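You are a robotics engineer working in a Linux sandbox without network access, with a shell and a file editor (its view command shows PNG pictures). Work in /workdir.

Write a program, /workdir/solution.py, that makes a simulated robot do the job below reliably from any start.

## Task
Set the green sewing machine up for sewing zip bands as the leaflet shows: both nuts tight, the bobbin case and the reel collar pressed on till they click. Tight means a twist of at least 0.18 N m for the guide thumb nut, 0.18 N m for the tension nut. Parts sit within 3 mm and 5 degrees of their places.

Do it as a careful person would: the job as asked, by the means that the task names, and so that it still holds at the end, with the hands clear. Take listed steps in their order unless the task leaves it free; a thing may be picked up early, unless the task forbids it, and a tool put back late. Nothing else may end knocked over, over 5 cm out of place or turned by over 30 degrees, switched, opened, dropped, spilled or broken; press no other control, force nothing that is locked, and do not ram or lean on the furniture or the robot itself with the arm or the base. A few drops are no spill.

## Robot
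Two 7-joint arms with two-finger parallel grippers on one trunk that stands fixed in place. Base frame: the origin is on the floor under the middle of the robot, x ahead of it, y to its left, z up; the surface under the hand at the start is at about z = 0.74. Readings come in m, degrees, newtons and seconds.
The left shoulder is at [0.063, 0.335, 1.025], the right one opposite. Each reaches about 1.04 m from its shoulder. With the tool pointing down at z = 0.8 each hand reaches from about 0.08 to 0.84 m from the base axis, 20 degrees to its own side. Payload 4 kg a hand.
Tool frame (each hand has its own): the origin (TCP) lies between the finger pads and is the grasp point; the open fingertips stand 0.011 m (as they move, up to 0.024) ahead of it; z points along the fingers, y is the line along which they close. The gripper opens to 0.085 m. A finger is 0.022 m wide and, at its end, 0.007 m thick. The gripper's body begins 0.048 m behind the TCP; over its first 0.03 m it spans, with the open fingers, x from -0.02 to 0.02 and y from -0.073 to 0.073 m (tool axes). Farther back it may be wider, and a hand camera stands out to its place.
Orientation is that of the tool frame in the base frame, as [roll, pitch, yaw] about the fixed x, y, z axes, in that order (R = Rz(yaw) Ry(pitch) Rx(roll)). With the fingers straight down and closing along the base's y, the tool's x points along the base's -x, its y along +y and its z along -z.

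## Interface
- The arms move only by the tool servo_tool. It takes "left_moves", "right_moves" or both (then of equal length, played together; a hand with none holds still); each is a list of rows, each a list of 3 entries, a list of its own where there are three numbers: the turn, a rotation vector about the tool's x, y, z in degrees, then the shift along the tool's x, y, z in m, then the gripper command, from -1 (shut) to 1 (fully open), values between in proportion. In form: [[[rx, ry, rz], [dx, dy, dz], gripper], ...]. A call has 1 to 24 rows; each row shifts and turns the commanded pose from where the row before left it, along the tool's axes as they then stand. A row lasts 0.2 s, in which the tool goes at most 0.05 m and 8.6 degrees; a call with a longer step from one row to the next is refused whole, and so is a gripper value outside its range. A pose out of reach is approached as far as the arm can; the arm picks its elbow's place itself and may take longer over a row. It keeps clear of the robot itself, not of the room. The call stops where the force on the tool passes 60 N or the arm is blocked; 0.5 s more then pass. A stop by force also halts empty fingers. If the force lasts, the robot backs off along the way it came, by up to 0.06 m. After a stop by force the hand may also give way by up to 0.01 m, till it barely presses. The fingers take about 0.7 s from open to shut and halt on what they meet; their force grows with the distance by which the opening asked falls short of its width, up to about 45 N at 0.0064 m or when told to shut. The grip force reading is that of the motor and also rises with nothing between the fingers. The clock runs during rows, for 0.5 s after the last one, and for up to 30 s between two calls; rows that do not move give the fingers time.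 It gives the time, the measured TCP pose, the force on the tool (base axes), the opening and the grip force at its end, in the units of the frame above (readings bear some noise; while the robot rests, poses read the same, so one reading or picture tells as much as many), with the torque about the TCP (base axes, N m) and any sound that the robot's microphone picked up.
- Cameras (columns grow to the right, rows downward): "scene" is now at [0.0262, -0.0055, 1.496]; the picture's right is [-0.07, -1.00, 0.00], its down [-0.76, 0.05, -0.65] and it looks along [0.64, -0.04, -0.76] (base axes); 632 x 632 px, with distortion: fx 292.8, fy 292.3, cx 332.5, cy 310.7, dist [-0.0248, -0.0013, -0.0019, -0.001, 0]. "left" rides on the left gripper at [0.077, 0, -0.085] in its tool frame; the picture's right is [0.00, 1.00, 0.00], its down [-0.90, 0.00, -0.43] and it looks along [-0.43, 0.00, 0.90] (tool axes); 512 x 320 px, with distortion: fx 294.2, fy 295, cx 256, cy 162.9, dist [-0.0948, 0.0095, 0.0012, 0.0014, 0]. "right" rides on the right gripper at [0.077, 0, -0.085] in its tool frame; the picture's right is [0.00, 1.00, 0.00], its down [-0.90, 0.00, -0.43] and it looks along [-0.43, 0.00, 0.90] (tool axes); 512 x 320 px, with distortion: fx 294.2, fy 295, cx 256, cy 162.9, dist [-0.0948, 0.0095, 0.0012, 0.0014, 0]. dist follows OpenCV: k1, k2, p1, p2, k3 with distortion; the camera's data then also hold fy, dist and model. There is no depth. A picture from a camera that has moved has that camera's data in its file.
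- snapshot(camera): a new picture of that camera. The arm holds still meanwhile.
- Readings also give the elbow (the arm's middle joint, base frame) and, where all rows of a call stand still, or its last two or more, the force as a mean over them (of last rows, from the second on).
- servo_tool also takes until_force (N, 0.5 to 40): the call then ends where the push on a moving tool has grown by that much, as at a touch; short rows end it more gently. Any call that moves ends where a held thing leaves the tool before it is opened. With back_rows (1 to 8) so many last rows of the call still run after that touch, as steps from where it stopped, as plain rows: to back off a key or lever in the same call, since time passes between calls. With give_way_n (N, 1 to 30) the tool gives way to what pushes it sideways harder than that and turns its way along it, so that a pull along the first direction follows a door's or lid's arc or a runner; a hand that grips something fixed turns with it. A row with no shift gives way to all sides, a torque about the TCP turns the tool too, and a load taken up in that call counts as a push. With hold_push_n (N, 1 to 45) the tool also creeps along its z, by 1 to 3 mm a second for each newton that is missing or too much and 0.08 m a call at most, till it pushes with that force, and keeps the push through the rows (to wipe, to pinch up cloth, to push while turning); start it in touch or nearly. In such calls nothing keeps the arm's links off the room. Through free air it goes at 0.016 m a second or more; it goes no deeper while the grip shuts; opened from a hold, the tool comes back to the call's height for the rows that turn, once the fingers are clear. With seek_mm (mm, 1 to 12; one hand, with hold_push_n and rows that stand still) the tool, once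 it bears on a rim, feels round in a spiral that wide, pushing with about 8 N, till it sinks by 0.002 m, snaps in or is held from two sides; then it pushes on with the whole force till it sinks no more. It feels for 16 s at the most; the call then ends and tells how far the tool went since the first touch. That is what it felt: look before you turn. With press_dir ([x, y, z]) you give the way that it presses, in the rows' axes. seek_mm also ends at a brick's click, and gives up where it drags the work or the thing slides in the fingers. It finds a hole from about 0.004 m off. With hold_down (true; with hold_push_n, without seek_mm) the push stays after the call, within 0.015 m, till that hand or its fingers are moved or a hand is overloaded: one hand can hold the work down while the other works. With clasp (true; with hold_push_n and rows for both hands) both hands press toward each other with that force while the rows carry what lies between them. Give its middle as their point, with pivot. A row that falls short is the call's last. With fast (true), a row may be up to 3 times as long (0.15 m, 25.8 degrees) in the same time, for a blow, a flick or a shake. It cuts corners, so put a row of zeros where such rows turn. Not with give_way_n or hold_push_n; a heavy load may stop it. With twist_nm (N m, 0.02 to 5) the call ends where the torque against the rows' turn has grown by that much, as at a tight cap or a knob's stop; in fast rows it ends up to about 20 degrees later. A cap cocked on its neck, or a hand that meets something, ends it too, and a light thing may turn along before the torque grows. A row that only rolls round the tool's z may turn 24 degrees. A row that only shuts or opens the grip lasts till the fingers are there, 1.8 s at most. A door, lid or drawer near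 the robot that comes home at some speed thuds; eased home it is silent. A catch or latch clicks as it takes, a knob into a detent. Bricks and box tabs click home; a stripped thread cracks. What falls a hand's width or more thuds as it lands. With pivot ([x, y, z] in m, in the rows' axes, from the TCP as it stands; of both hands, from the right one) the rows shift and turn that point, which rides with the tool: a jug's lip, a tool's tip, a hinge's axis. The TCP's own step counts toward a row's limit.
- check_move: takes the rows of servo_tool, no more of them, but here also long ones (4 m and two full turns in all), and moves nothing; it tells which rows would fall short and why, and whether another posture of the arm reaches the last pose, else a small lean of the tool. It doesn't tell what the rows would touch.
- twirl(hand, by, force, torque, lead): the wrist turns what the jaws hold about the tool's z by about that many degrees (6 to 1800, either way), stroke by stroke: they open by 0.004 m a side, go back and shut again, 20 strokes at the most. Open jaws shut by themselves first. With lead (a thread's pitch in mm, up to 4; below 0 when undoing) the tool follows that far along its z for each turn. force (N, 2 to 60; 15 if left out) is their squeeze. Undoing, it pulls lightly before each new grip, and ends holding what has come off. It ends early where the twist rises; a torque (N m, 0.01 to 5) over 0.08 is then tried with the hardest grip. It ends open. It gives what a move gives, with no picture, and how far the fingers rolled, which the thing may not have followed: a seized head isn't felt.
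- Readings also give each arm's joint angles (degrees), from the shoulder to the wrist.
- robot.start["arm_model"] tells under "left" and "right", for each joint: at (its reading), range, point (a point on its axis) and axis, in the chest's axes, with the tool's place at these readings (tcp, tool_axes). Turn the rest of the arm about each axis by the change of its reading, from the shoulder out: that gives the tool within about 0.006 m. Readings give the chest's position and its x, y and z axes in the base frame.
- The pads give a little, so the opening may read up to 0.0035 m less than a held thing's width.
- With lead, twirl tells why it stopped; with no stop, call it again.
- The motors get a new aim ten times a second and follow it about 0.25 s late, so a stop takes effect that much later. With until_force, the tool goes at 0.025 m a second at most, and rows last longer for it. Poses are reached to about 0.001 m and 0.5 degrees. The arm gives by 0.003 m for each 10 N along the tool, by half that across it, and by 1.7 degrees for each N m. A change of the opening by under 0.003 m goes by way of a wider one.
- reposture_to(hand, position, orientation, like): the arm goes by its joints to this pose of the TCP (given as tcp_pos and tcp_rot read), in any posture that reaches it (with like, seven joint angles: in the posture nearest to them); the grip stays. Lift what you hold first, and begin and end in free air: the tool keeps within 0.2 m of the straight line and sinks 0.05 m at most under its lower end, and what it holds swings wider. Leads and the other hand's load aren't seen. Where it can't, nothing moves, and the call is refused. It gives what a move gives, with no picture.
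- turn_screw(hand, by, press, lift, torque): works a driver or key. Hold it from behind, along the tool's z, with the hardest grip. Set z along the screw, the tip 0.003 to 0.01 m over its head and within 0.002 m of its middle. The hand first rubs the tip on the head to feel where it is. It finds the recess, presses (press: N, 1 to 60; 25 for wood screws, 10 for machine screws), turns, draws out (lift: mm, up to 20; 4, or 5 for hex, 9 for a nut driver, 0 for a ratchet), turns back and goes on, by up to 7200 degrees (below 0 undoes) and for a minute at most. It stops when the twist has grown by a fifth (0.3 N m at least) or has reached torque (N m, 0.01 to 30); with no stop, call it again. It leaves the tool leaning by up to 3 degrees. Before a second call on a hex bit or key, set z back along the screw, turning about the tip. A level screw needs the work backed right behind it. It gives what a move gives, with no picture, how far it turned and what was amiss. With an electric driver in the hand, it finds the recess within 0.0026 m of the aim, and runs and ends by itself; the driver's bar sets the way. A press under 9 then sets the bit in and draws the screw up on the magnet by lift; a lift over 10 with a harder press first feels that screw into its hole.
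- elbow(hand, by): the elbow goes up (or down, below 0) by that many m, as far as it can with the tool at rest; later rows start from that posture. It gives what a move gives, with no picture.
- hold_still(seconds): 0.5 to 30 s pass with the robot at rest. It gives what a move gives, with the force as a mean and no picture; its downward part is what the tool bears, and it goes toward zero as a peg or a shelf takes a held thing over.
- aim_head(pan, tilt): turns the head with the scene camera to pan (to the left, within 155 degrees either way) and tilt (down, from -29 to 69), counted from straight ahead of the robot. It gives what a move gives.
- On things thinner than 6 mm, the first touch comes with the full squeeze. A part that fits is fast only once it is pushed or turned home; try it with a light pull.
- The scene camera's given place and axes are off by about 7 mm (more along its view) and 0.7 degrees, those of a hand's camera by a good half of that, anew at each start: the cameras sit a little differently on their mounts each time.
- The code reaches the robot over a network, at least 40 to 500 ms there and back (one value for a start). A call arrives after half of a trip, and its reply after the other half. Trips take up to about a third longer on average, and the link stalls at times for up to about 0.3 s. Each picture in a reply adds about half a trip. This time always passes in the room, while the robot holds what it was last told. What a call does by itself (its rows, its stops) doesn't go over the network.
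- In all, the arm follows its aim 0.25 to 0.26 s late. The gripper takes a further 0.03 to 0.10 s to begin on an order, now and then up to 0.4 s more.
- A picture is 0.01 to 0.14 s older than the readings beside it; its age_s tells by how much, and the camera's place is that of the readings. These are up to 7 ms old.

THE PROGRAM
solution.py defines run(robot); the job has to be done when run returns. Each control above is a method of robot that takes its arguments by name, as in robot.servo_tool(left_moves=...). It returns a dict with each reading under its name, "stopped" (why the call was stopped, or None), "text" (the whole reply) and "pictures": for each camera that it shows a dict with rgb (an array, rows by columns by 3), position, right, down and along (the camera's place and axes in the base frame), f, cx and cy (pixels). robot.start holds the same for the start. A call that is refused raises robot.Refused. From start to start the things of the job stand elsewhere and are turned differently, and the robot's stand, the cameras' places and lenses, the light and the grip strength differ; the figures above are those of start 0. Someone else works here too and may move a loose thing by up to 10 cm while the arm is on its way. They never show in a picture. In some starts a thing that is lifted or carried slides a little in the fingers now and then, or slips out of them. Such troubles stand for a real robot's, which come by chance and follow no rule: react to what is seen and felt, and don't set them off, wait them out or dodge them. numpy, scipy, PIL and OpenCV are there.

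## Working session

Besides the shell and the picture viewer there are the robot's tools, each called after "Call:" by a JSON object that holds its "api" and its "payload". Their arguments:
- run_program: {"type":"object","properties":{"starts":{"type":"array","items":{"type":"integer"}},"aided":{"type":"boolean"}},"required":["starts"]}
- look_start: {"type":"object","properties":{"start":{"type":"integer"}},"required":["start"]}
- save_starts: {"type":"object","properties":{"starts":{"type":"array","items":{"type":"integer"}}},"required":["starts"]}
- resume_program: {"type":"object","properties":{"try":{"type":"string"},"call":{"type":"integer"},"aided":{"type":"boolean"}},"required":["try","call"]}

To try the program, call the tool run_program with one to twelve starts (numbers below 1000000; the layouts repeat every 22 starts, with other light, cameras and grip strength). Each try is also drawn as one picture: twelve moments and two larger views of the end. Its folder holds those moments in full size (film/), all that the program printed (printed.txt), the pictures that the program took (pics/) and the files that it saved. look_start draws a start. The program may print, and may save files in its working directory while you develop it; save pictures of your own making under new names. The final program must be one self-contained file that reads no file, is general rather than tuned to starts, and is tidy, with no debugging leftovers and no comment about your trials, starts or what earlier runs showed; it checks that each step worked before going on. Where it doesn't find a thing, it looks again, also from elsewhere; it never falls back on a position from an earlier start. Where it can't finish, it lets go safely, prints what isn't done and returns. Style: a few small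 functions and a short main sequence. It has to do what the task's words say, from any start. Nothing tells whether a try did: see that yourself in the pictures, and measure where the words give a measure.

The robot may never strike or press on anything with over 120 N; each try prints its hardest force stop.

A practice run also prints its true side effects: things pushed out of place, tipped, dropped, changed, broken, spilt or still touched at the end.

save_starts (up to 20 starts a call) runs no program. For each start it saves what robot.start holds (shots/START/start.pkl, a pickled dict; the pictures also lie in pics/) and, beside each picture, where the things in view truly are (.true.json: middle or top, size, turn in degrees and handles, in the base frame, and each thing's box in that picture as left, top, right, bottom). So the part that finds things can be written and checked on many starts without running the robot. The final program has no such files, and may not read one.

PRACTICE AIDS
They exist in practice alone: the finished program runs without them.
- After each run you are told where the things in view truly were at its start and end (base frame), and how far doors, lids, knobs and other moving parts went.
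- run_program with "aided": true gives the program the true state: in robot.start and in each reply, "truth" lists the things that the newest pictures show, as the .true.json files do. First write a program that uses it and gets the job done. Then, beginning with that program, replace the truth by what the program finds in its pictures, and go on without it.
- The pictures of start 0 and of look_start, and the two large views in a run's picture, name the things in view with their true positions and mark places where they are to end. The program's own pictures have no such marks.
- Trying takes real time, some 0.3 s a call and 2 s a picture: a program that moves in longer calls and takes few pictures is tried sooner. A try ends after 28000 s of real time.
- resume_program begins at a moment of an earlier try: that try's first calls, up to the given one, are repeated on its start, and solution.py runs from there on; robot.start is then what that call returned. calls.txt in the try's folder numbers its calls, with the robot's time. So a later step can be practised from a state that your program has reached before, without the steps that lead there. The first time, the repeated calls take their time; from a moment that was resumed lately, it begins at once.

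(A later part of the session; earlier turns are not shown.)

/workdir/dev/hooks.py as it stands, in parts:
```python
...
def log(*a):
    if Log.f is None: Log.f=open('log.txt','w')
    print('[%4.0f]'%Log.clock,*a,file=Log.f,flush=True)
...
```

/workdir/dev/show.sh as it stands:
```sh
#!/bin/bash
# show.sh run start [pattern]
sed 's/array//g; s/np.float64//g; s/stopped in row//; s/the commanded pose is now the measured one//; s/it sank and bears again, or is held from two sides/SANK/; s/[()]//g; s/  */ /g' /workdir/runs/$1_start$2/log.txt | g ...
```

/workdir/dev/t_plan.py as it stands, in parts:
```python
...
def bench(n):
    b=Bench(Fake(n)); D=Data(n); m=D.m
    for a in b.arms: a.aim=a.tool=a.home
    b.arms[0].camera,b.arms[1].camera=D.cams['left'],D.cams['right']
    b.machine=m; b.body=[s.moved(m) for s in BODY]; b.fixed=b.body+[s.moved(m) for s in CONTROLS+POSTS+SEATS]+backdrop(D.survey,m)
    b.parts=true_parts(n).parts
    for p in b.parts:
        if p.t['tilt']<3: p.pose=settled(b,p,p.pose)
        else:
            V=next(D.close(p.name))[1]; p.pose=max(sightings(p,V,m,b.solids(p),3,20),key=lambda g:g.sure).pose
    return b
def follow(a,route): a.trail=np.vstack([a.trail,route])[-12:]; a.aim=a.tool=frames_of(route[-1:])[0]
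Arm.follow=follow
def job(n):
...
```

```bash
cd /workdir && sed -i 's/^Arm.follow=follow/Arm.follow=follow\ndef unfold(a): a.swivel=0\nArm.unfold=unfold/; s/a.aim=a.tool=a.home/a.aim=a.tool=a.home; a.swivel=0/' dev/t_plan.py && OMP_NUM_THREADS=1 timeout 550 python dev/t_plan.py 0 3 10 21 2>&1 | cut -c1-160
```

```text
bobbin case
    0r-12/0,5 3r-12/0,5 10r-18/0,4 21l-12/0,5 t 0.6 small spare 0 0
      (21, 'bobbin case', 'ASIDE', 'l', 33.5, -18, 18, 2, 16, 0, 10, 30, 0, 0.3)
large bobbin
    0r-18/0,0 3l-18/0,0 10l-18/0,0 21l-18/0,0 t 0.3 small spare 0 0
bay cover plate
    0l-12/0,0 3l-12/0,0 10l-12/0,0 21l-12/0,0 t 1.0 small spare 0 0
      (10, 'bay cover plate', 'ASIDE', 'l', 35.4, 0, 0, 0, 16, 0, 10, 0, 0, 1.1)
      (21, 'bay cover plate', 'ASIDE', 'l', 35.4, -12, 6, 3, 16, 0, 10, 15, 0, 0.7)
zip guide
    0r-25/0,5 3r-25/0,5 10r-25/0,5 21r-25/1,1 t 0.7 small spare 0 0
      (0, 'zip guide', 'ASIDE', 'r', 43.6, 25, 0, 0, 16, 0, 10, 135, 0, 7.4)
      (3, 'zip guide', 'ASIDE', 'r', 43.6, 6, 0, 0, 16, 1, 10, 90, 0, 0.6)
      (10, 'zip guide', 'ASIDE', 'r', 37.2, -6, 0, 0, 16, 0, 10, 165, 0, 3.8)
guide thumb nut
    0r-12/0,24s40 3l-18/0,15s60 10l-18/0,13s70 21r-18/0,17s60 t 1.3 small spare 0 0
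      (3, 'guide thumb nut', 'ASIDE', 'r', 25.6, 55, 0, 5, 16, 4, 10, 120, 0, 2.2)
      (10, 'guide thumb nut', 'ASIDE', 'l', 25.6, -45, 180, 5, 16, 0, 10, 60, 0, 0.2)
      (10, 'guide thumb nut', 'ASIDE', 'l', 25.6, 45, 90, 0, 16, 2, 10, 45, 0, 0.1)
tension disc
    0r+0/0,0 0r+0/0,0 3r+0/0,0 3r+0/0,0 10r+0/0,0 10r+0/0,0 21r+6/0,0 21r+6/0,0 t 0.5 small spare 0 0
tension spring
    0l+12/0,0 3r-12/2,0 10l+12/0,0 21r+6/0,1 t 1.0 small spare 0 0
      (21, 'tension spring', 'ASIDE', 'l', 13.2, -18, 0, 1, 16, 0, 10, 45, 0, 0.7)
tension nut
    0r+0/0,4s290 3r+0/0,4s280 10r+0/0,4s290 21l+0/0,6s290 t 1.1 small spare 0 0
cone dish
    0r-12/0,0 3r-12/0,0 10r-12/0,0 21r-12/0,0 t 0.5 small spare 0 0
small thread cone
    0r-18/0,0 3r-18/0,0 10r-12/0,0 21r-12/2,0 t 1.0 small spare 0 0
zip reel
    0l+6/0,0 3l+6/0,0 10r+18/0,0 21r+18/0,0 t 9.7 small spare 0 0
reel collar
    0l+0/0,0 3l+0/0,0 10r+0/0,0 21l+0/0,0 t 0.9 small spare 0 0
      (3, 'reel collar', 'ASIDE', 'r', 27.4, 18, 0, 1, 16, 0, 10, 120, 0, 0.5)
```

Call:
{"api": "run_program", "payload": {"starts": [1,2,4,5,8,9,11,13,14,15,17,3], "aided": true}}

```text
start 1: the program ran to its end; ended at 2031 s after 969 calls; force stops 0; side effects: none; picture: runs/037_start1/film.png
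truly, at the start (base frame, m): large bobbin middle [0.577, 0.365, 0.761], turned -90.0 degrees; bay cover plate middle [0.757, 0.467, 0.747], turned -114.0 degrees; zip guide middle [0.832, -0.423, 0.747], turned -130.0 degrees; tension disc middle [0.577, -0.357, 0.759], turned -90.0 degrees; tension disc middle [0.577, -0.425, 0.759], turned -90.0 degrees; tension spring middle [0.586, 0.312, 0.757], turned -109.0 degrees; cone dish middle [0.717, -0.362, 0.761], turned -90.0 degrees; small thread cone middle [0.882, -0.198, 0.791], turned -41.0 degrees; zip reel middle [0.488, 0.067, 0.755], turned -179.0 degrees; bobbin case middle [0.587, 0.253, 0.751], turned -134.0 degrees; guide thumb nut middle [0.439, -0.405, 0.748], turned 69.0 degrees; tension nut middle [0.743, 0.202, 0.751], turned -103.0 degrees; reel collar middle [0.655, 0.189, 0.756], turned -152.0 degrees
truly, at the end (base frame, m): bay cover plate middle [0.642, 0.098, 0.78], turned -90.0 degrees; zip guide middle [0.576, 0.005, 0.783], turned -90.0 degrees; tension disc middle [0.651, -0.035, 0.954], turned 76.0 degrees; tension disc middle [0.653, -0.035, 0.961], turned -128.0 degrees; tension spring middle [0.652, -0.036, 0.974], turned -177.0 degrees; cone dish middle [0.656, -0.253, 0.761], turned 92.0 degrees; small thread cone middle [0.657, -0.252, 0.811], turned -17.0 degrees; zip reel middle [0.602, 0.192, 0.769], turned 64.0 degrees; guide thumb nut middle [0.577, -0.034, 0.789], turned -120.0 degrees; tension nut middle [0.652, -0.035, 0.991], turned 41.0 degrees; reel collar middle [0.602, 0.192, 0.791], turned -83.0 degrees; scrap tray middle [0.617, 0.62, 0.752], turned -90.0 degrees; seat spring middle [0.637, 0.825, 0.821], turned -90.0 degrees; parts block middle [0.647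, -0.392, 0.748], turned -90.0 degrees

start 2: the program ran to its end; ended at 1619 s after 718 calls; force stops 3, the hardest at 60 N; side effects: none; picture: runs/037_start2/film.png
truly, at the start (base frame, m): large bobbin middle [0.577, 0.415, 0.761], turned -90.0 degrees; bay cover plate middle [0.468, 0.425, 0.747], turned 3.0 degrees; zip guide middle [0.622, -0.21, 0.757], turned -151.0 degrees; tension disc middle [0.488, -0.329, 0.759], turned -98.0 degrees; tension disc middle [0.479, -0.397, 0.759], turned -98.0 degrees; tension spring middle [0.59, 0.482, 0.749], turned 46.0 degrees; cone dish middle [0.626, -0.353, 0.761], turned -98.0 degrees; small thread cone middle [0.488, -0.177, 0.791], turned -130.0 degrees; zip reel middle [0.71, 0.524, 0.755], turned -20.0 degrees; bobbin case middle [0.516, 0.027, 0.746], turned 30.0 degrees; tension nut middle [0.498, 0.327, 0.748], turned 108.0 degrees
truly, at the end (base frame, m): bay cover plate middle [0.642, 0.148, 0.78], turned -90.0 degrees; zip guide middle [0.622, -0.21, 0.757], turned -151.0 degrees; tension disc middle [0.488, -0.329, 0.759], turned -98.0 degrees; tension disc middle [0.479, -0.397, 0.759], turned -98.0 degrees; tension spring middle [0.59, 0.482, 0.749], turned 46.0 degrees; cone dish middle [0.626, -0.353, 0.761], turned -98.0 degrees; small thread cone middle [0.488, -0.177, 0.791], turned -130.0 degrees; zip reel middle [0.71, 0.524, 0.755], turned -20.0 degrees; guide thumb nut middle [0.791, -0.001, 0.748], turned 44.0 degrees; tension nut middle [0.498, 0.327, 0.748], turned 108.0 degrees; reel collar middle [0.794, 0.089, 0.746], turned -169.0 degrees; parts block middle [0.553, -0.373, 0.748], turned -98.0 degrees; scrap tray middle [0.617, 0.67, 0.752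], turned -90.0 degrees; folded yellow t-shirt middle [0.489, -0.875, 0.771], turned -89.0 degrees; parts block middle [0.647, 0.382, 0.748], turned -90.0 degrees; folded yellow t-shirt middle [0.492, -0.87, 0.75], turned -91.0 degrees
Stopped: the zip guide could not be fitted: it slipped out of the fingers. Not done: zip guide, guide thumb nut, tension disc, tension disc, tension spring, tension nut, cone dish, small thread cone, zip reel, reel collar

start 4: the program ran to its end; ended at 2062 s after 935 calls; force stops 0; side effects: none; picture: runs/037_start4/film.png
truly, at the start (base frame, m): large bobbin middle [0.577, 0.365, 0.761], turned -90.0 degrees; bay cover plate middle [0.474, 0.27, 0.747], turned -41.0 degrees; zip guide middle [0.411, -0.321, 0.747], turned 132.0 degrees; tension disc middle [0.577, -0.357, 0.759], turned -90.0 degrees; tension disc middle [0.577, -0.425, 0.759], turned -90.0 degrees; tension spring middle [0.675, 0.21, 0.759], turned 167.0 degrees; cone dish middle [0.717, -0.362, 0.761], turned -90.0 degrees; small thread cone middle [0.905, -0.316, 0.791], turned -55.0 degrees; zip reel middle [0.78, 0.075, 0.755], turned 18.0 degrees; bobbin case middle [0.709, 0.43, 0.746], turned -88.0 degrees; guide thumb nut middle [0.469, -0.072, 0.748], turned 146.0 degrees; tension nut middle [0.748, 0.339, 0.756], turned 92.0 degrees; reel collar middle [0.788, 0.243, 0.746], turned -29.0 degrees; parts block middle [0.647, 0.332, 0.748], turned -90.0 degrees
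truly, at the end (base frame, m): bay cover plate middle [0.643, 0.099, 0.78], turned -90.0 degrees; zip guide middle [0.578, 0.005, 0.783], turned -90.0 degrees; tension disc middle [0.652, -0.035, 0.954], turned 66.0 degrees; tension disc middle [0.652, -0.035, 0.961], turned 67.0 degrees; tension spring middle [0.651, -0.035, 0.974], turned -129.0 degrees; cone dish middle [0.657, -0.252, 0.761], turned -69.0 degrees; small thread cone middle [0.657, -0.251, 0.811], turned 27.0 degrees; zip reel middle [0.602, 0.191, 0.769], turned 106.0 degrees; guide thumb nut middle [0.577, -0.034, 0.789], turned 144.0 degrees; tension nut middle [0.652, -0.035, 0.991], turned 51.0 degrees; reel collar middle [0.602, 0.192, 0.791], turned -95.0 degrees; scrap tray middle [0.617, 0.62, 0.752], turned -90.0 degrees; seat spring middle [0.637, 0.825, 0.821], turned -90.0 degrees; parts block middle [0.647, -0.392, 0.748], turned -90.0 degrees

start 5: the program ran to its end; ended at 1420 s after 736 calls; force stops 0; side effects: none; picture: runs/037_start5/film.png
truly, at the start (base frame, m): large bobbin middle [0.502, 0.457, 0.761], turned -91.0 degrees; bay cover plate middle [0.653, 0.249, 0.757], turned -161.0 degrees; zip guide middle [0.699, -0.442, 0.754], turned -149.0 degrees; tension disc middle [0.528, -0.363, 0.759], turned -79.0 degrees; tension disc middle [0.541, -0.43, 0.759], turned -79.0 degrees; tension spring middle [0.459, 0.119, 0.749], turned -102.0 degrees; cone dish middle [0.667, -0.342, 0.761], turned -79.0 degrees; small thread cone middle [0.827, -0.117, 0.791], turned 23.0 degrees; zip reel middle [0.829, 0.016, 0.755], turned 50.0 degrees; bobbin case middle [0.757, 0.372, 0.746], turned 113.0 degrees; guide thumb nut middle [0.624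, -0.219, 0.758], turned -129.0 degrees; tension nut middle [0.485, 0.315, 0.748], turned 17.0 degrees; reel collar middle [0.763, 0.477, 0.746], turned -87.0 degrees
truly, at the end (base frame, m): bay cover plate middle [0.593, 0.148, 0.78], turned -90.0 degrees; zip guide middle [0.527, 0.054, 0.783], turned -90.0 degrees; tension disc middle [0.602, 0.015, 0.954], turned 74.0 degrees; tension disc middle [0.602, 0.015, 0.961], turned 81.0 degrees; tension spring middle [0.602, 0.015, 0.974], turned 19.0 degrees; cone dish middle [0.607, -0.202, 0.761], turned -48.0 degrees; small thread cone middle [0.608, -0.202, 0.811], turned 103.0 degrees; zip reel middle [0.551, 0.242, 0.769], turned -48.0 degrees; guide thumb nut middle [0.527, 0.016, 0.789], turned 96.0 degrees; tension nut middle [0.602, 0.015, 0.991], turned 127.0 degrees; reel collar middle [0.552, 0.242, 0.791], turned 176.0 degrees; scrap tray middle [0.567, 0.67, 0.752], turned -90.0 degrees; parts block middle [0.572, 0.423, 0.748], turned -91.0 degrees; parts block middle [0.604, -0.384, 0.748], turned -79.0 degrees; folded yellow t-shirt middle [0.439, -0.875, 0.771], turned -89.0 degrees; seat spring middle [0.587, 0.875, 0.821], turned -90.0 degrees

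start 8: the program ran to its end; ended at 1682 s after 842 calls; force stops 0; side effects: none; picture: runs/037_start8/film.png
truly, at the start (base frame, m): large bobbin middle [0.507, 0.299, 0.761], turned -90.0 degrees; bay cover plate middle [0.699, 0.32, 0.753], turned 37.0 degrees; zip guide middle [0.726, -0.325, 0.747], turned -99.0 degrees; tension disc middle [0.452, -0.407, 0.759], turned -101.0 degrees; tension disc middle [0.438, -0.474, 0.759], turned -101.0 degrees; tension spring middle [0.474, 0.378, 0.749], turned 8.0 degrees; cone dish middle [0.588, -0.44, 0.761], turned -101.0 degrees; small thread cone middle [0.771, -0.066, 0.791], turned 50.0 degrees; bobbin case middle [0.428, -0.01, 0.746], turned -124.0 degrees; guide thumb nut middle [0.547, -0.299, 0.758], turned 158.0 degrees; tension nut middle [0.643, 0.402, 0.748], turned -21.0 degrees; reel collar middle [0.427, 0.352, 0.746], turned 66.0 degrees; parts block middle [0.577, 0.266, 0.748], turned -90.0 degrees
truly, at the end (base frame, m): bay cover plate middle [0.592, 0.048, 0.78], turned -90.0 degrees; zip guide middle [0.528, -0.046, 0.783], turned -90.0 degrees; tension disc middle [0.602, -0.086, 0.954], turned -155.0 degrees; tension disc middle [0.602, -0.085, 0.961], turned 175.0 degrees; tension spring middle [0.601, -0.085, 0.974], turned 63.0 degrees; cone dish middle [0.607, -0.302, 0.761], turned -86.0 degrees; small thread cone middle [0.607, -0.302, 0.811], turned 64.0 degrees; zip reel middle [0.552, 0.142, 0.769], turned 90.0 degrees; guide thumb nut middle [0.527, -0.084, 0.789], turned -153.0 degrees; tension nut middle [0.602, -0.085, 0.991], turned -105.0 degrees; reel collar middle [0.552, 0.142, 0.791], turned 142.0 degrees; brass thumb nut middle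 [0.587, 0.775, 0.86], turned -90.0 degrees; parts block middle [0.513, -0.455, 0.748], turned -101.0 degrees; scrap tray middle [0.567, 0.57, 0.752], turned -90.0 degrees; seat spring middle [0.587, 0.775, 0.821], turned -90.0 degrees; mounting bar middle [0.587, 0.86, 0.862], turned -90.0 degrees

start 9: the program ran to its end; ended at 1645 s after 747 calls; force stops 0; side effects: none; picture: runs/037_start9/film.png
truly, at the start (base frame, m): large bobbin middle [0.491, 0.424, 0.761], turned -83.0 degrees; bay cover plate middle [0.73, 0.347, 0.747], turned 92.0 degrees; tension disc middle [0.527, -0.307, 0.759], turned -90.0 degrees; tension disc middle [0.527, -0.375, 0.759], turned -90.0 degrees; tension spring middle [0.453, 0.233, 0.749], turned -108.0 degrees; cone dish middle [0.667, -0.312, 0.761], turned -90.0 degrees; small thread cone middle [0.536, -0.493, 0.791], turned 33.0 degrees; zip reel middle [0.763, 0.079, 0.755], turned -10.0 degrees; bobbin case middle [0.505, 0.305, 0.746], turned 148.0 degrees; guide thumb nut middle [0.405, -0.306, 0.748], turned -18.0 degrees; tension nut middle [0.729, 0.183, 0.748], turned -103.0 degrees; reel collar middle [0.593, 0.424, 0.754], turned 172.0 degrees
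truly, at the end (base frame, m): bay cover plate middle [0.592, 0.149, 0.78], turned -90.0 degrees; zip guide middle [0.527, 0.054, 0.783], turned -90.0 degrees; tension disc middle [0.602, 0.015, 0.954], turned 62.0 degrees; tension disc middle [0.602, 0.015, 0.961], turned -160.0 degrees; tension spring middle [0.601, 0.014, 0.974], turned 93.0 degrees; cone dish middle [0.607, -0.202, 0.761], turned -28.0 degrees; small thread cone middle [0.607, -0.203, 0.811], turned -54.0 degrees; zip reel middle [0.551, 0.242, 0.769], turned 82.0 degrees; guide thumb nut middle [0.527, 0.016, 0.789], turned 148.0 degrees; tension nut middle [0.602, 0.015, 0.991], turned 120.0 degrees; reel collar middle [0.552, 0.242, 0.791], turned -97.0 degrees; scrap tray middle [0.567, 0.67, 0.752], turned -90.0 degrees; parts block middle [0.564, 0.4, 0.748], turned -83.0 degrees; folded yellow t-shirt middle [0.439, -0.875, 0.771], turned -89.0 degrees; parts block middle [0.597, -0.342, 0.748], turned -90.0 degrees; seat spring middle [0.587, 0.875, 0.821], turned -90.0 degrees

start 11: the program ran to its end; ended at 1842 s after 828 calls; force stops 0; side effects: none; picture: runs/037_start11/film.png
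truly, at the start (base frame, m): large bobbin middle [0.577, 0.415, 0.761], turned -90.0 degrees; bay cover plate middle [0.459, 0.198, 0.747], turned -22.0 degrees; zip guide middle [0.79, -0.158, 0.747], turned 89.0 degrees; tension disc middle [0.545, -0.383, 0.759], turned -70.0 degrees; tension disc middle [0.568, -0.446, 0.759], turned -70.0 degrees; tension spring middle [0.532, 0.102, 0.749], turned 27.0 degrees; cone dish middle [0.678, -0.339, 0.761], turned -70.0 degrees; small thread cone middle [0.482, -0.042, 0.791], turned -124.0 degrees; bobbin case middle [0.662, 0.47, 0.746], turned 90.0 degrees; guide thumb nut middle [0.821, -0.249, 0.748], turned 48.0 degrees; tension nut middle [0.733, 0.292, 0.751], turned 16.0 degrees; reel collar middle [0.535, 0.223, 0.753], turned 20.0 degrees
truly, at the end (base frame, m): bay cover plate middle [0.642, 0.148, 0.78], turned -90.0 degrees; zip guide middle [0.576, 0.054, 0.783], turned -89.0 degrees; tension disc middle [0.652, 0.015, 0.961], turned -104.0 degrees; cone dish middle [0.657, -0.201, 0.761], turned -42.0 degrees; small thread cone middle [0.658, -0.201, 0.811], turned -149.0 degrees; zip reel middle [0.602, 0.242, 0.769], turned -176.0 degrees; guide thumb nut middle [0.577, 0.016, 0.789], turned 58.0 degrees; tension nut middle [0.652, 0.015, 0.991], turned -66.0 degrees; reel collar middle [0.602, 0.242, 0.791], turned 32.0 degrees; scrap tray middle [0.617, 0.67, 0.752], turned -90.0 degrees; parts block middle [0.622, -0.391, 0.748], turned -70.0 degrees; folded yellow t-shirt middle [0.489, -0.875, 0.771], turned -89.0 degrees; parts block middle [0.647, 0.382, 0.748], turned -90.0 degrees; folded yellow t-shirt middle [0.492, -0.87, 0.75], turned -91.0 degrees

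start 13: the program ran to its end; ended at 1522 s after 797 calls; force stops 0; side effects: none; picture: runs/037_start13/film.png
truly, at the start (base frame, m): large bobbin middle [0.518, 0.303, 0.761], turned -88.0 degrees; bay cover plate middle [0.675, 0.284, 0.755], turned 152.0 degrees; zip guide middle [0.888, -0.204, 0.747], turned 106.0 degrees; tension disc middle [0.552, -0.425, 0.759], turned -86.0 degrees; tension disc middle [0.557, -0.493, 0.759], turned -86.0 degrees; tension spring middle [0.524, 0.375, 0.749], turned 160.0 degrees; cone dish middle [0.692, -0.421, 0.761], turned -86.0 degrees; small thread cone middle [0.785, -0.417, 0.791], turned 174.0 degrees; zip reel middle [0.382, -0.011, 0.755], turned 169.0 degrees; bobbin case middle [0.712, 0.378, 0.746], turned 152.0 degrees; guide thumb nut middle [0.462, -0.498, 0.748], turned 64.0 degrees; tension nut middle [0.535, 0.437, 0.748], turned 37.0 degrees; reel collar middle [0.775, 0.039, 0.746], turned -51.0 degrees; parts block middle [0.589, 0.273, 0.748], turned -88.0 degrees
truly, at the end (base frame, m): bay cover plate middle [0.592, 0.048, 0.78], turned -90.0 degrees; zip guide middle [0.527, -0.047, 0.783], turned -91.0 degrees; tension disc middle [0.602, -0.086, 0.954], turned -81.0 degrees; tension disc middle [0.602, -0.086, 0.961], turned -20.0 degrees; tension spring middle [0.603, -0.086, 0.974], turned 5.0 degrees; cone dish middle [0.608, -0.302, 0.761], turned -41.0 degrees; small thread cone middle [0.608, -0.303, 0.811], turned -155.0 degrees; zip reel middle [0.552, 0.143, 0.769], turned 174.0 degrees; guide thumb nut middle [0.527, -0.084, 0.789], turned -134.0 degrees; tension nut middle [0.602, -0.085, 0.991], turned -81.0 degrees; reel collar middle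 [0.552, 0.142, 0.791], turned 16.0 degrees; brass thumb nut middle [0.587, 0.775, 0.86], turned -90.0 degrees; scrap tray middle [0.567, 0.57, 0.752], turned -90.0 degrees; seat spring middle [0.587, 0.775, 0.821], turned -90.0 degrees; parts block middle [0.624, -0.455, 0.748], turned -86.0 degrees; mounting bar middle [0.587, 0.86, 0.862], turned -90.0 degrees

start 14: the program ran to its end; ended at 1876 s after 837 calls; force stops 0; side effects: none; picture: runs/037_start14/film.png
truly, at the start (base frame, m): large bobbin middle [0.537, 0.463, 0.761], turned -94.0 degrees; bay cover plate middle [0.718, 0.411, 0.754], turned -83.0 degrees; tension disc middle [0.595, -0.264, 0.759], turned -107.0 degrees; tension disc middle [0.574, -0.329, 0.759], turned -107.0 degrees; tension spring middle [0.756, 0.312, 0.749], turned -112.0 degrees; cone dish middle [0.727, -0.311, 0.761], turned -107.0 degrees; small thread cone middle [0.805, 0.056, 0.791], turned 99.0 degrees; zip reel middle [0.605, 0.548, 0.755], turned -91.0 degrees; bobbin case middle [0.632, 0.444, 0.754], turned -82.0 degrees; guide thumb nut middle [0.376, -0.253, 0.748], turned 104.0 degrees; tension nut middle [0.625, 0.273, 0.758], turned 171.0 degrees; reel collar middle [0.413, 0.431, 0.746], turned 169.0 degrees
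truly, at the end (base frame, m): bay cover plate middle [0.592, 0.198, 0.78], turned -91.0 degrees; zip guide middle [0.526, 0.103, 0.783], turned -90.0 degrees; tension disc middle [0.602, 0.064, 0.961], turned 70.0 degrees; tension disc middle [0.602, 0.065, 0.954], turned 80.0 degrees; tension spring middle [0.602, 0.064, 0.974], turned -167.0 degrees; cone dish middle [0.607, -0.152, 0.761], turned -40.0 degrees; small thread cone middle [0.607, -0.153, 0.811], turned 164.0 degrees; zip reel middle [0.552, 0.293, 0.769], turned -24.0 degrees; guide thumb nut middle [0.527, 0.066, 0.789], turned -88.0 degrees; tension nut middle [0.602, 0.065, 0.991], turned 154.0 degrees; reel collar middle [0.552, 0.292, 0.791], turned -143.0 degrees; scrap tray middle [0.567, 0.72, 0.752], turned -90.0 degrees; folded yellow t-shirt middle [0.439, -0.825, 0.771], turned -89.0 degrees; parts block middle [0.604, 0.425, 0.748], turned -94.0 degrees; folded yellow t-shirt middle [0.442, -0.821, 0.75], turned -91.0 degrees

start 15: the program ran to its end; ended at 1460 s after 815 calls; force stops 0; side effects: none; picture: runs/037_start15/film.png
truly, at the start (base frame, m): large bobbin middle [0.536, 0.431, 0.761], turned -90.0 degrees; bay cover plate middle [0.387, 0.377, 0.747], turned 137.0 degrees; zip guide middle [0.357, -0.148, 0.747], turned -141.0 degrees; tension disc middle [0.554, -0.352, 0.759], turned -62.0 degrees; tension disc middle [0.586, -0.412, 0.759], turned -62.0 degrees; tension spring middle [0.466, 0.325, 0.749], turned -95.0 degrees; cone dish middle [0.68, -0.29, 0.761], turned -62.0 degrees; small thread cone middle [0.804, -0.08, 0.791], turned 77.0 degrees; zip reel middle [0.329, 0.118, 0.755], turned -171.0 degrees; bobbin case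 middle [0.528, 0.513, 0.746], turned 178.0 degrees; guide thumb nut middle [0.388, -0.231, 0.748], turned 54.0 degrees; tension nut middle [0.447, 0.052, 0.748], turned 134.0 degrees; reel collar middle [0.718, 0.276, 0.746], turned 152.0 degrees
truly, at the end (base frame, m): bay cover plate middle [0.592, 0.149, 0.78], turned -90.0 degrees; zip guide middle [0.527, 0.054, 0.783], turned -90.0 degrees; tension disc middle [0.601, 0.016, 0.954], turned 67.0 degrees; tension disc middle [0.602, 0.016, 0.961], turned 97.0 degrees; tension spring middle [0.601, 0.015, 0.974], turned 12.0 degrees; cone dish middle [0.607, -0.201, 0.761], turned 16.0 degrees; small thread cone middle [0.607, -0.202, 0.811], turned 93.0 degrees; zip reel middle [0.552, 0.242, 0.769], turned -72.0 degrees; guide thumb nut middle [0.527, 0.016, 0.789], turned -165.0 degrees; tension nut middle [0.602, 0.015, 0.991], turned 165.0 degrees; reel collar middle [0.552, 0.242, 0.791], turned 171.0 degrees; scrap tray middle [0.567, 0.67, 0.752], turned -90.0 degrees; parts block middle [0.606, 0.398, 0.748], turned -90.0 degrees; folded yellow t-shirt middle [0.439, -0.875, 0.771], turned -89.0 degrees; seat spring middle [0.587, 0.875, 0.821], turned -90.0 degrees; folded yellow t-shirt middle [0.442, -0.87, 0.75], turned -91.0 degrees

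start 17: the program ran to its end; ended at 1977 s after 871 calls; force stops 0; side effects: none; picture: runs/037_start17/film.png
truly, at the start (base frame, m): large bobbin middle [0.532, 0.369, 0.761], turned -88.0 degrees; bay cover plate middle [0.717, 0.405, 0.754], turned -132.0 degrees; zip guide middle [0.572, -0.467, 0.753], turned -171.0 degrees; tension disc middle [0.405, -0.436, 0.759], turned -57.0 degrees; tension disc middle [0.442, -0.493, 0.759], turned -57.0 degrees; tension spring middle [0.674, 0.262, 0.749], turned -111.0 degrees; cone dish middle [0.526, -0.365, 0.761], turned -57.0 degrees; small thread cone middle [0.793, -0.241, 0.791], turned 62.0 degrees; zip reel middle [0.753, 0.046, 0.755], turned 38.0 degrees; bobbin case middle [0.573, 0.462, 0.746], turned -175.0 degrees; guide thumb nut middle [0.522, -0.245, 0.758], turned -124.0 degrees; tension nut middle [0.631, 0.184, 0.758], turned -179.0 degrees; reel collar middle [0.624, 0.363, 0.754], turned -68.0 degrees
truly, at the end (base frame, m): bay cover plate middle [0.591, 0.097, 0.78], turned -90.0 degrees; zip guide middle [0.527, 0.005, 0.783], turned -90.0 degrees; tension disc middle [0.602, -0.035, 0.961], turned 135.0 degrees; cone dish middle [0.606, -0.252, 0.761], turned -72.0 degrees; small thread cone middle [0.607, -0.253, 0.811], turned 81.0 degrees; zip reel middle [0.553, 0.193, 0.769], turned -75.0 degrees; guide thumb nut middle [0.527, -0.034, 0.789], turned 118.0 degrees; tension nut middle [0.602, -0.035, 0.991], turned -83.0 degrees; reel collar middle [0.552, 0.192, 0.791], turned 175.0 degrees; parts block middle [0.483, -0.428, 0.748], turned -57.0 degrees; scrap tray middle [0.567, 0.62, 0.752], turned -90.0 degrees; seat spring middle [0.587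, 0.825, 0.821], turned -90.0 degrees; parts block middle [0.603, 0.338, 0.748], turned -88.0 degrees; mounting bar middle [0.587, 0.91, 0.862], turned -90.0 degrees

start 3: the program ran to its end; ended at 1901 s after 773 calls; force stops 0; side effects: none; picture: runs/037_start3/film.png
truly, at the start (base frame, m): large bobbin middle [0.537, 0.36, 0.761], turned -93.0 degrees; bay cover plate middle [0.699, 0.261, 0.755], turned -79.0 degrees; zip guide middle [0.711, -0.566, 0.747], turned 161.0 degrees; tension disc middle [0.522, -0.404, 0.759], turned -87.0 degrees; tension disc middle [0.526, -0.471, 0.759], turned -87.0 degrees; tension spring middle [0.512, 0.191, 0.749], turned 83.0 degrees; cone dish middle [0.662, -0.4, 0.761], turned -87.0 degrees; small thread cone middle [0.804, -0.207, 0.791], turned 36.0 degrees; zip reel middle [0.747, 0.097, 0.755], turned -16.0 degrees; bobbin case middle [0.439, 0.195, 0.746], turned 31.0 degrees; guide thumb nut middle [0.875, -0.233, 0.748], turned -59.0 degrees; tension nut middle [0.439, 0.066, 0.748], turned -73.0 degrees; reel collar middle [0.599, 0.122, 0.756], turned 143.0 degrees; parts block middle [0.605, 0.324, 0.748], turned -93.0 degrees
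truly, at the end (base frame, m): bay cover plate middle [0.591, 0.049, 0.78], turned -90.0 degrees; zip guide middle [0.526, -0.046, 0.783], turned -90.0 degrees; tension disc middle [0.603, -0.084, 0.954], turned -96.0 degrees; tension disc middle [0.602, -0.084, 0.961], turned -66.0 degrees; tension spring middle [0.601, -0.085, 0.974], turned -34.0 degrees; cone dish middle [0.608, -0.302, 0.761], turned -58.0 degrees; small thread cone middle [0.608, -0.302, 0.811], turned 48.0 degrees; zip reel middle [0.551, 0.141, 0.769], turned -116.0 degrees; guide thumb nut middle [0.527, -0.084, 0.789], turned 68.0 degrees; tension nut middle [0.602, -0.085, 0.991], turned 54.0 degrees; reel collar middle [0.552, 0.142, 0.791], turned -75.0 degrees; brass thumb nut middle [0.587, 0.775, 0.86], turned -90.0 degrees; scrap tray middle [0.567, 0.57, 0.752], turned -90.0 degrees; seat spring middle [0.587, 0.775, 0.821], turned -90.0 degrees; parts block middle [0.594, -0.434, 0.748], turned -87.0 degrees; mounting bar middle [0.587, 0.86, 0.862], turned -90.0 degrees
```

```bash
cd /workdir; python dev/sum.py 37 16
```

```text
== 037_start1
[208] gripped off [-1.3 -0.2 -2.8] opening -0.2 [0. 0. 0.1]
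[227] pressed short 1.7 [ 0.8 -1.7 1. ]
[236] pressed short 2.2 [2.2 0.1 2.1]
[255] sought short 2.0 [-0.3 3.6] None
[257] pressed short 2.0 [-0.1 2.3 6.6]
[275] sought short 2.7 [-5.2 -0.3] None
[277] pressed short 2.6 [ 5.5 -3.3 4.3]
[295] sought short 2.1 [-1.1 -0.4] None
[295] TROUBLE bobbin case it does not go onto its seat
[372] pressed short -0.2 [0. 0. 1.7]
[377] pressed short -0.2 [-2. -0.9 2.6]
[383] pressed short -0.2 [-2.5 -0.6 2.5]
[390] pressed short -0.2 [-1.4 0.4 3.5]
[394] TROUBLE bobbin case it does not go onto its seat
[468] pressed short 0.1 [ 0.4 -3.2 2.4]
[472] pressed short 0.1 [0.8 0.4 1.5]
== 037_start11
[186] TROUBLE bobbin case something is in the way of the fingers
[597] sought short -0.4 [-0.4 1.3] None
[1186] hover tension spring support 0.34 [ 0.2 0.5 -0. ]
[1842] END
== 037_start13
[333] gripped off [0.6 0.1 1.3] opening -1.2 [ 0.2 -0. 0.8]
[408] in hand zip guide shot 43 support 0.31 [-0.4 -0.1 -0.4] tilt 3.0 true [ 0.9, -0.5, 4.8], 2, 0.2
[491] sought short -3.6 [1.5 0.1] None
[1522] END
== 037_start14
[203] pressed short -0.6 [0. 0.2 2.6]
[207] pressed short -0.6 [-1. -0.2 3.4]
[211] pressed short -0.4 [-0.8 0.3 2.7]
[215] pressed short -0.4 [-1.2 0. 3.1]
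[218] TROUBLE bobbin case it does not go onto its seat
[521] sought short 0.1 [0. 0.2] None
[598] in hand zip guide shot 47 support 0.56 [ 0.2 -0.3 1.9] tilt 0.4 true [ 0.1, -0.4, 2.6], 1, -0.2
[625] sought short 6.8 [-1.4 0.3] None
[653] sought short 5.0 [-0.7 1.1] None
[653] TROUBLE zip guide it does not go onto its seat
[716] TROUBLE zip guide it slipped out of the fingers
[1398] sought short -1.4 [0.8 0.2] None
[1876] END
== 037_start15
[325] sought short -1.9 [-0.2 0.1] None
[1460] END
== 037_start17
[398] sought short -0.8 [ 0.3 -0.5] None
[682] sought short -1.2 [0.5 0.2] None
[1236] seated tension disc support 0.80 [0.5 0.1 2.1] tilt 0.6 true [-0.3, 0.5, -0.4], 0, None
[1310] sought short -0.3 [1.3 1.2] None
[1316] seated tension disc support 0.65 [0.9 0.5 2.5] tilt 0.8 true [ 0.7, 0.5, -0.4], 0, None
[1356] TROUBLE tension spring something is in the way of the fingers
[1437] seated tension spring support 0.32 [-0.1 -0.8 -0.6] tilt 0.2 true [ 0.7, -0.5, 0.4], 0, None
[1773] sought short 0.6 [-0.4 0.7] None
[1912] sought short -0.0 [1. 1.7] None
[1977] END
== 037_start2
[410] TROUBLE zip guide something is in the way of the fingers
[457] TROUBLE zip guide it slipped out of the fingers
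[544] TROUBLE zip guide the right arm was stopped: stopped in row 4 right hand: the force on the tool passed its limit at 60 N the 
[630] TROUBLE zip guide it slipped out of the fingers
[720] TROUBLE zip guide the right arm was stopped: stopped in row 5 right hand: the force on the tool passed its limit at 60 N the 
[809] TROUBLE zip guide it slipped out of the fingers
[896] TROUBLE zip guide the right arm was stopped: stopped in row 4 right hand: the force on the tool passed its limit at 60 N the 
[980] TROUBLE zip guide it slipped out of the fingers
[1619] END
== 037_start3
[420] in hand bay cover plate shot 38 support 0.37 [0.2 0.1 0.4] tilt 0.6 true [ 1.1, -0.1, 0.7], 4, 0.1
[740] sought short -1.3 [1. 0.9] None
[1246] hover tension spring support 0.29 [ 1.2 -0.2 -0. ]
[1270] in hand tension spring shot 69 support 0.15 [-0.1 0. -0. ] tilt 0.3 true [-0. , 0.4, -2.5], 0, None
[1280] seated tension spring support 0.24 [-0.3 -0.3 0.4] tilt 0.1 true [-0.5, 0.2, 0.4], 0, None
[1900] END
== 037_start4
[192] pressed short 0.5 [-0.1 0.1 1.2]
[198] pressed short 0.2 [-1.6 0.7 3.2]
[204] pressed short 0.2 [-1.6 1.5 2.9]
[210] pressed short 0.2 [-1.7 0.3 3.4]
[214] TROUBLE bobbin case it does not go onto its seat
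[378] hover bay cover plate support 0.01 [-0.4 0.5 0. ]
[378] TROUBLE bay cover plate it is no longer where it was seen
[1028] gripped off [-0.9 1.2 -1.5] opening -0.6 [ 0.1 -0.1 0.3]
[1108] seated tension spring support 0.32 [-0.2 -0.5 -0.4] tilt 0.2 true [-0.8, 0.2, 0.4], 0, None
[1176] sought short -1.9 [0.2 0.3] None
[1455] TROUBLE tension nut it does not get tight
[1465] inspect tension nut [657. -26. 980.] -> None
[1600] inspect tension nut [663. -5. 959.] -> None
[1600] inspect tension nut [642. 98. 758.] -> None
[1887] sought short -0.7 [-0.3 -0.9] None
[2062] END
== 037_start5
[953] hover tension nut support 0.01 [-0.1 -0.1 0. ]
[953] TROUBLE tension nut it is no longer where it was seen
[1420] END
== 037_start8
[956] TROUBLE guide thumb nut it does not get tight
[1178] seated tension spring support 0.23 [-0. -0. 0.] tilt 0.2 true [-0.5, 0.6, 0.4], 0, None
[1682] END
== 037_start9
[381] hover zip guide support 0.04 [-0.9 -0.9 -0. ]
[381] TROUBLE zip guide it is no longer where it was seen
[493] sought short 7.0 [-1.8 0.7] None
[513] sought short 5.2 [-3.5 0.4] None
[533] sought short 3.8 [-3.9 0.1] None
[533] TROUBLE zip guide it does not go onto its seat
[1178] seated tension spring support 0.32 [-0.4 -0. -0.1] tilt 0.6 true [-0.4, -0.6, 0.4], 0, None
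[1645] END
```

```bash
cd /workdir && dev/show.sh 037 1 . | sed -n '2,75p' | cut -c1-140 | grep -v "^\[ *[0-9]*\] hover" | head -60
```

```text
[ 148] inspect bobbin case [587. 253. 758.] -> [586.6, 254.5, 745. ], 17, 'sure 0.73', 'shots', 20, 'true', [ 0.5, 0.3, -0.2], 18, None
[ 148] MOVE set_down bobbin case left w 33.5 lean 0 tilt 17 [586, 247, 771, 87, 1, 17] 16 0.0 0.0 -> [400, 0, 767, 210, 0, 0] 10 0.2 0.0
[ 163] gripped off [ 1. -0.9 -0.3] opening 0.2 [-0. 0.1 -0.1]
[ 184] REACH row 1 [74.3, 33.4, 21.5, 118.5, 14.8, 19.2, -70.8] [-32.2, 14.3, 2.6, 87.4, -0.6, 78.7, 35.1] [0.3624, 0.002, 0.8161] [0.3999, 
[ 192] inspect bobbin case [401. 0. 740.] -> [401.1, 0.3, 740. ], 0, 'sure 0.73', 'shots', 23, 'true', [-0.1, -0.3, -0.5], 0, None
[ 192] MOVE fit bobbin case left w 33.5 lean -12 tilt 0 [402, 0, 769, 180, -12, 0] 16 0.0 0.0 -> [642, 99, 787, 302, 6, -10] 10 6.2 0.0
[ 208] gripped off [-1.3 -0.2 -2.8] opening -0.2 [0. 0. 0.1]
[ 219] REACH row 1 [24.3, 49.2, 12.1, 75.8, -22.7, 48.6, -125.1] [-32.2, 14.3, 2.6, 87.4, -0.6, 78.7, 35.1] [0.6425, 0.097, 0.8197] [0.3999,
[ 222] in hand bobbin case shot 26 support 0.74 [-0.6 0.1 0.4] tilt 0.0 true [-0.3, -0.6, 0.4], 0, None
[ 225] lowered short 1.7 [ 0.1 0.7 -0.3] 
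[ 227] pressed short 1.7 [ 0.8 -1.7 1. ] 
[ 234] sought short 2.3 [-1. 0.4] 3 left hand: SANK; 
[ 234] lowered short 2.3 [-1.1 -0.9 7.4] 
[ 236] pressed short 2.2 [2.2 0.1 2.1] 
[ 255] sought short 2.0 [-0.3 3.6] None 
[ 255] lowered short 2.0 [-1.3 2.8 6.4] 
[ 257] pressed short 2.0 [-0.1 2.3 6.6] 
[ 275] sought short 2.7 [-5.2 -0.3] None 
[ 275] lowered short 2.7 [ 7. -4. 2.5] 
[ 277] pressed short 2.6 [ 5.5 -3.3 4.3] 
[ 295] sought short 2.1 [-1.1 -0.4] None 
[ 295] TROUBLE bobbin case it does not go onto its seat
[ 309] REACH row 1 [38.2, 43.4, -20.5, 94.5, 31.1, 53.8, 43.1] [-32.2, 14.3, 2.6, 87.4, -0.6, 78.7, 35.1] [0.4005, 0.0017, 0.811] [0.3999, -
[ 324] REACH row 1 [16.2, 36.2, -15.7, 111.5, -20.4, 28.6, 88.9] [-32.2, 14.3, 2.6, 87.4, -0.6, 78.7, 35.1] [0.4073, 0.0372, 0.8162] [0.3999
[ 332] inspect bobbin case [400. -1. 740.] -> [399.7, -1.6, 740. ], 0, 'sure 0.80', 'shots', 27, 'true', [ 0.3, -0.4, -0.5], 0, None
[ 332] MOVE fit bobbin case left w 33.5 lean -12 tilt 0 [400, -2, 769, 180, -12, 0] 16 0.0 0.0 -> [642, 99, 787, 302, 6, -10] 10 6.2 0.0
[ 344] REACH row 1 [46.4, 44.0, 12.2, 89.0, -18.5, 58.9, -25.5] [-32.2, 14.3, 2.6, 87.4, -0.6, 78.7, 35.1] [0.4004, -0.0018, 0.8137] [0.3999
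[ 352] gripped off [-0.2 -0.4 -1. ] opening -0.2 [-0. 0.2 0.3]
[ 364] REACH row 1 [25.4, 49.2, 14.2, 76.1, -24.6, 48.9, -123.9] [-32.2, 14.3, 2.7, 87.4, -0.6, 78.7, 35.1] [0.6419, 0.0983, 0.8198] [0.3999
[ 367] in hand bobbin case shot 30 support 0.77 [-0.4 0.1 0.2] tilt 0.1 true [-0.4, 0.2, -0.1], 1, None
[ 370] lowered short -0.2 [ 0.4 -0.4 -0.2] 
[ 372] pressed short -0.2 [0. 0. 1.7] 
[ 374] sought short -0.2 [0.4 0.3] 3 left hand: SANK; 
[ 374] lowered short -0.2 [-2.2 0.7 7.3] 
[ 377] pressed short -0.2 [-2. -0.9 2.6] 
[ 381] sought short 0.3 [0.6 0.1] 3 left hand: SANK; 
[ 381] lowered short 0.3 [-3.1 -0.1 7.5] 
[ 383] pressed short -0.2 [-2.5 -0.6 2.5] 
[ 388] sought short -0.2 [0.5 0.4] 3 left hand: SANK; 
[ 388] lowered short -0.2 [-2.2 -0.4 7.4] 
[ 390] pressed short -0.2 [-1.4 0.4 3.5] 
[ 394] sought short 0.0 [-0.6 0.5] 3 left hand: SANK; 
[ 394] TROUBLE bobbin case it does not go onto its seat
[ 423] inspect bobbin case [401. 2. 739.] -> [401.1, 1.6, 740. ], 0, 'sure 0.78', 'shots', 31, 'true', [-0.1, 0.4, -0.5], 0, None
[ 423] MOVE fit bobbin case left w 33.5 lean -12 tilt 0 [401, 1, 769, 52, 7, 9] 16 0.0 0.0 -> [642, 99, 787, 302, 6, -10] 10 6.2 0.0
[ 437] REACH row 1 [40.7, 41.6, -16.7, 96.7, 29.8, 50.3, 53.8] [-32.2, 14.3, 2.7, 87.4, -0.6, 78.7, 35.1] [0.4006, 0.0017, 0.8132] [0.3999, 
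[ 446] gripped off [-0. 0.2 -1.2] opening 0.4 [-0. 0.1 0.1]
[ 460] REACH row 1 [28.0, 49.6, 19.1, 76.3, -29.4, 50.1, -120.5] [-32.2, 14.3, 2.7, 87.4, -0.7, 78.7, 35.1] [0.6421, 0.0982, 0.8202] [0.3999
[ 463] in hand bobbin case shot 34 support 0.75 [-0.5 0.1 0.3] tilt 0.3 true [-0.1, 0.2, -0.1], 1, None
[ 466] lowered short 0.2 [ 0.3 0.3 -0.7] 
[ 468] pressed short 0.1 [ 0.4 -3.2 2.4] 
[ 470] sought short 0.1 [-0.4 0.6] 3 left hand: SANK; 
[ 470] lowered short 0.1 [-1.6 -1.1 6.7] 
[ 472] pressed short 0.1 [0.8 0.4 1.5] 
[ 474] sought short -0.0 [-0.8 0.2] 3 left hand: SANK; 
[ 474] lowered short -0.0 [-1.6 0.5 6.4] 
[ 476] pressed short 0.1 [-0.5 0.3 2.8] 
[ 478] sought short 0.1 [-0.3 -0.1] 3 left hand: SANK; 
[ 478] lowered short 0.1 [-1.8 1. 6.2] 
[ 480] pressed short 0.1 [ 1. -0.4 2.8] 
```

```bash
cd /workdir && for n in 4 14; do echo == $n; dev/show.sh 037 $n . | sed -n '2,34p' | cut -c1-140 | grep -v "hover\|REACH" | head -27; done
```

```text
== 4
[ 159] inspect bobbin case [710. 430. 740.] -> [709.1, 429.8, 740. ], 0, 'sure 0.72', 'shots', 20, 'true', [-0.1, 0.2, -0.5], 0, None
[ 159] MOVE fit bobbin case left w 33.5 lean -12 tilt 0 [709, 430, 769, 250, -4, -11] 16 0.0 0.0 -> [642, 99, 787, 305, 7, -10] 10 5.9 0.0
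[ 178] gripped off [-0.2 -0.3 -1.1] opening 0.2 [-0. 0.2 -0.3]
[ 187] in hand bobbin case shot 23 support 0.62 [-0.1 0.3 0.4] tilt 0.4 true [ 0.4, -0.2, 0.1], 0, None
[ 190] lowered short 0.3 [1.4 0.3 1.6] 
[ 192] pressed short 0.5 [-0.1 0.1 1.2] 
[ 196] sought short 0.1 [-0.5 -0.7] 3 left hand: SANK; 
[ 196] lowered short 0.1 [-1. 1.3 7. ] 
[ 198] pressed short 0.2 [-1.6 0.7 3.2] 
[ 201] sought short 0.6 [ 0.2 -0.7] 3 left hand: SANK; 
[ 201] lowered short 0.6 [-2.4 1.9 7.5] 
[ 204] pressed short 0.2 [-1.6 1.5 2.9] 
[ 208] sought short 0.7 [ 0.1 -0.8] 3 left hand: SANK; 
[ 208] lowered short 0.7 [-2.4 1.2 7.5] 
[ 210] pressed short 0.2 [-1.7 0.3 3.4] 
[ 214] sought short 0.7 [ 0.2 -0.8] 3 left hand: SANK; 
[ 214] TROUBLE bobbin case it does not go onto its seat
[ 245] inspect bobbin case [399. 1. 740.] -> [399.9, -0.3, 740. ], 0, 'sure 0.76', 'shots', 24, 'true', [ 0.1, 0.3, -0.5], 0, None
[ 245] MOVE fit bobbin case left w 33.5 lean -12 tilt 0 [399, -1, 769, 55, 7, 10] 16 0.0 0.0 -> [642, 99, 787, 305, 7, -10] 10 5.9 0.0
[ 267] gripped off [-1.2 -0.5 0.5] opening 0.7 [-0.1 0.1 1.7]
[ 286] in hand bobbin case shot 27 support 0.60 [-0.1 0.3 0.5] tilt 0.3 true [-0.1, 0.4, 0.1], 1, None
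[ 289] lowered short -0.3 [-1.4 -0.3 -1.3] snap
[ 292] pressed short -0.3 [-4.7 2.8 3.6] snap
[ 297] seated bobbin case support 0.66 [ 0.3 -0.2 -1.1] tilt 0.7 snap true [-0.1, -0.2, 0.1], 0, None
[ 310] inspect large bobbin [577. 365. 756.] -> [577.3, 365.5, 756. ], 0, 'sure 0.86', 'shots', 29, 'true', [-0.4, -0.5, -0.6], 0, None
[ 310] MOVE fit large bobbin left w 25.6 lean -18 tilt 0 [579, 365, 787, 180, -18, 0] 16 0.0 0.0 -> [643, 100, 794, 245, -8, -16] 10 0.2 0.0
[ 331] gripped off [-0.6 -0.3 0.3] opening 0.1 [ 0.2 -0. -0.1]
== 14
[ 156] machine [586.9 69.8 740. ] misfit 0.18
[ 171] inspect bobbin case [632. 444. 747.] -> [632.5, 444.8, 748. ], 0, 'sure 0.68', 'shots', 22, 'true', [-0.5, -0.8, -0.5], 0, None
[ 171] MOVE fit bobbin case left w 33.5 lean -12 tilt 0 [633, 445, 777, 180, -12, 0] 16 0.0 0.0 -> [592, 198, 787, 237, -7, -10] 10 6.1 0.0
[ 189] gripped off [-0.7 0.1 -0.6] opening 0.1 [0. 0.1 0.2]
[ 198] in hand bobbin case shot 25 support 0.55 [-1.1 -0.2 0. ] tilt 1.4 true [ 0.2, -0.4, -1. ], 2, None
[ 201] lowered short -0.5 [0.5 0.4 0.6] 
[ 203] pressed short -0.6 [0. 0.2 2.6] 
[ 205] sought short -0.5 [ 0.3 -0. ] 3 left hand: SANK; 
[ 205] lowered short -0.5 [-2.2 0.4 6.4] 
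[ 207] pressed short -0.6 [-1. -0.2 3.4] 
[ 209] sought short -0.4 [ 0.5 -0.1] 3 left hand: SANK; 
[ 209] lowered short -0.4 [-2. 0.3 6.9] 
[ 211] pressed short -0.4 [-0.8 0.3 2.7] 
[ 213] sought short -0.4 [ 0.7 -0.2] 3 left hand: SANK; 
[ 213] lowered short -0.4 [-2.1 -0.2 6.6] 
[ 215] pressed short -0.4 [-1.2 0. 3.1] 
[ 218] sought short -0.3 [ 0.9 -0.3] 3 left hand: SANK; 
[ 218] TROUBLE bobbin case it does not go onto its seat
[ 260] inspect bobbin case [399. -0. 740.] -> [398.9, -0.6, 740. ], 0, 'sure 0.75', 'shots', 26, 'true', [ 0.1, -0.4, -0.5], 0, None
[ 260] MOVE fit bobbin case left w 33.5 lean -12 tilt 0 [399, -1, 769, 57, 7, 10] 16 0.0 0.0 -> [592, 198, 787, 237, -7, -10] 10 6.1 0.0
[ 289] gripped off [-0.6 1.2 0.5] opening 0.2 [0.3 0.1 0.1]
[ 306] in hand bobbin case shot 29 support 0.53 [-0.4 -0.1 0.3] tilt 1.7 true [ 0.1, 0.1, -0.1], 2, None
[ 309] lowered short -0.1 [ 0.5 -0.2 -1.2] snap
[ 311] pressed short -0.1 [ 0.6 -2.2 0.3] snap
[ 316] seated bobbin case support 0.58 [-0.5 -0.4 -0.2] tilt 1.6 snap true [0.2, 0.2, 0.1], 0, None
```

```bash
cd /workdir && python - <<'EOF'
import glob,re,numpy as np
np.set_printoptions(precision=2,suppress=True)
for run in (34,37):
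    Z=np.array([[float(x) for x in re.findall(r'-?\d+\.?\d*',l[l.index('off'):])][:3] for f in glob.glob('runs/%03d_*/log.txt'%run) for l in open(f) if 'gripped off' in l])
    print(run,len(Z),Z.mean(0),Z.std(0),np.histogram(Z[:,2],np.arange(-3,2.1,.5))[0])
EOF
awk '$1>=195 && $1<=209' runs/037_start1/joints.txt; awk '$2>=195 && $2<=209' runs/037_start1/calls.txt; for n in 4 14; do dev/show.sh 037 $n 'gripped' | head -3; done
```

```text
34 102 [-0.08  0.08 -0.06] [0.51 0.62 0.58] [ 0  0  1  4 15 29 33 18  2  0]
37 195 [-0.06 -0.03 -0.08] [0.56 0.61 0.58] [ 1  0  0  8 33 55 60 33  5  0]
196 l [ 39  34   6 107 -29  36 -91] elbow off 14 [402   6 828 260  -3 -14]
200 l [ 34  44  -8  88  -2  57 -39] elbow off 29 [402   1 815 180 -12   0]
201 l [ 34  44  -8  88  -2  57 -39] elbow off 29 [402   1 815 180 -12   0]
203 l [ 34  44  -8  89  -3  57 -39] elbow off 28 [400   0 815 180 -12   0]
206 l [ 34  49  -8  90  -2  51 -38] elbow off 31 [400   0 766 180 -12   0]
208 l [ 34  49  -8  90  -2  51 -38] elbow off 29 [400   0 766 180 -12   0]
94 195.8 s servo_tool
95 200.0 s servo_tool
96 201.1 s hold_still
97 201.2 s snapshot
98 203.1 s servo_tool
99 206.0 s servo_tool
100 207.9 s servo_tool
[ 178] gripped off [-0.2 -0.3 -1.1] opening 0.2 [-0. 0.2 -0.3]
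[ 267] gripped off [-1.2 -0.5 0.5] opening 0.7 [-0.1 0.1 1.7]
[ 331] gripped off [-0.6 -0.3 0.3] opening 0.1 [ 0.2 -0. -0.1]
[ 189] gripped off [-0.7 0.1 -0.6] opening 0.1 [0. 0.1 0.2]
[ 289] gripped off [-0.6 1.2 0.5] opening 0.2 [0.3 0.1 0.1]
[ 350] gripped off [-1.2 0.2 -0.6] opening -0.1 [-0. -0. 0.1]
```

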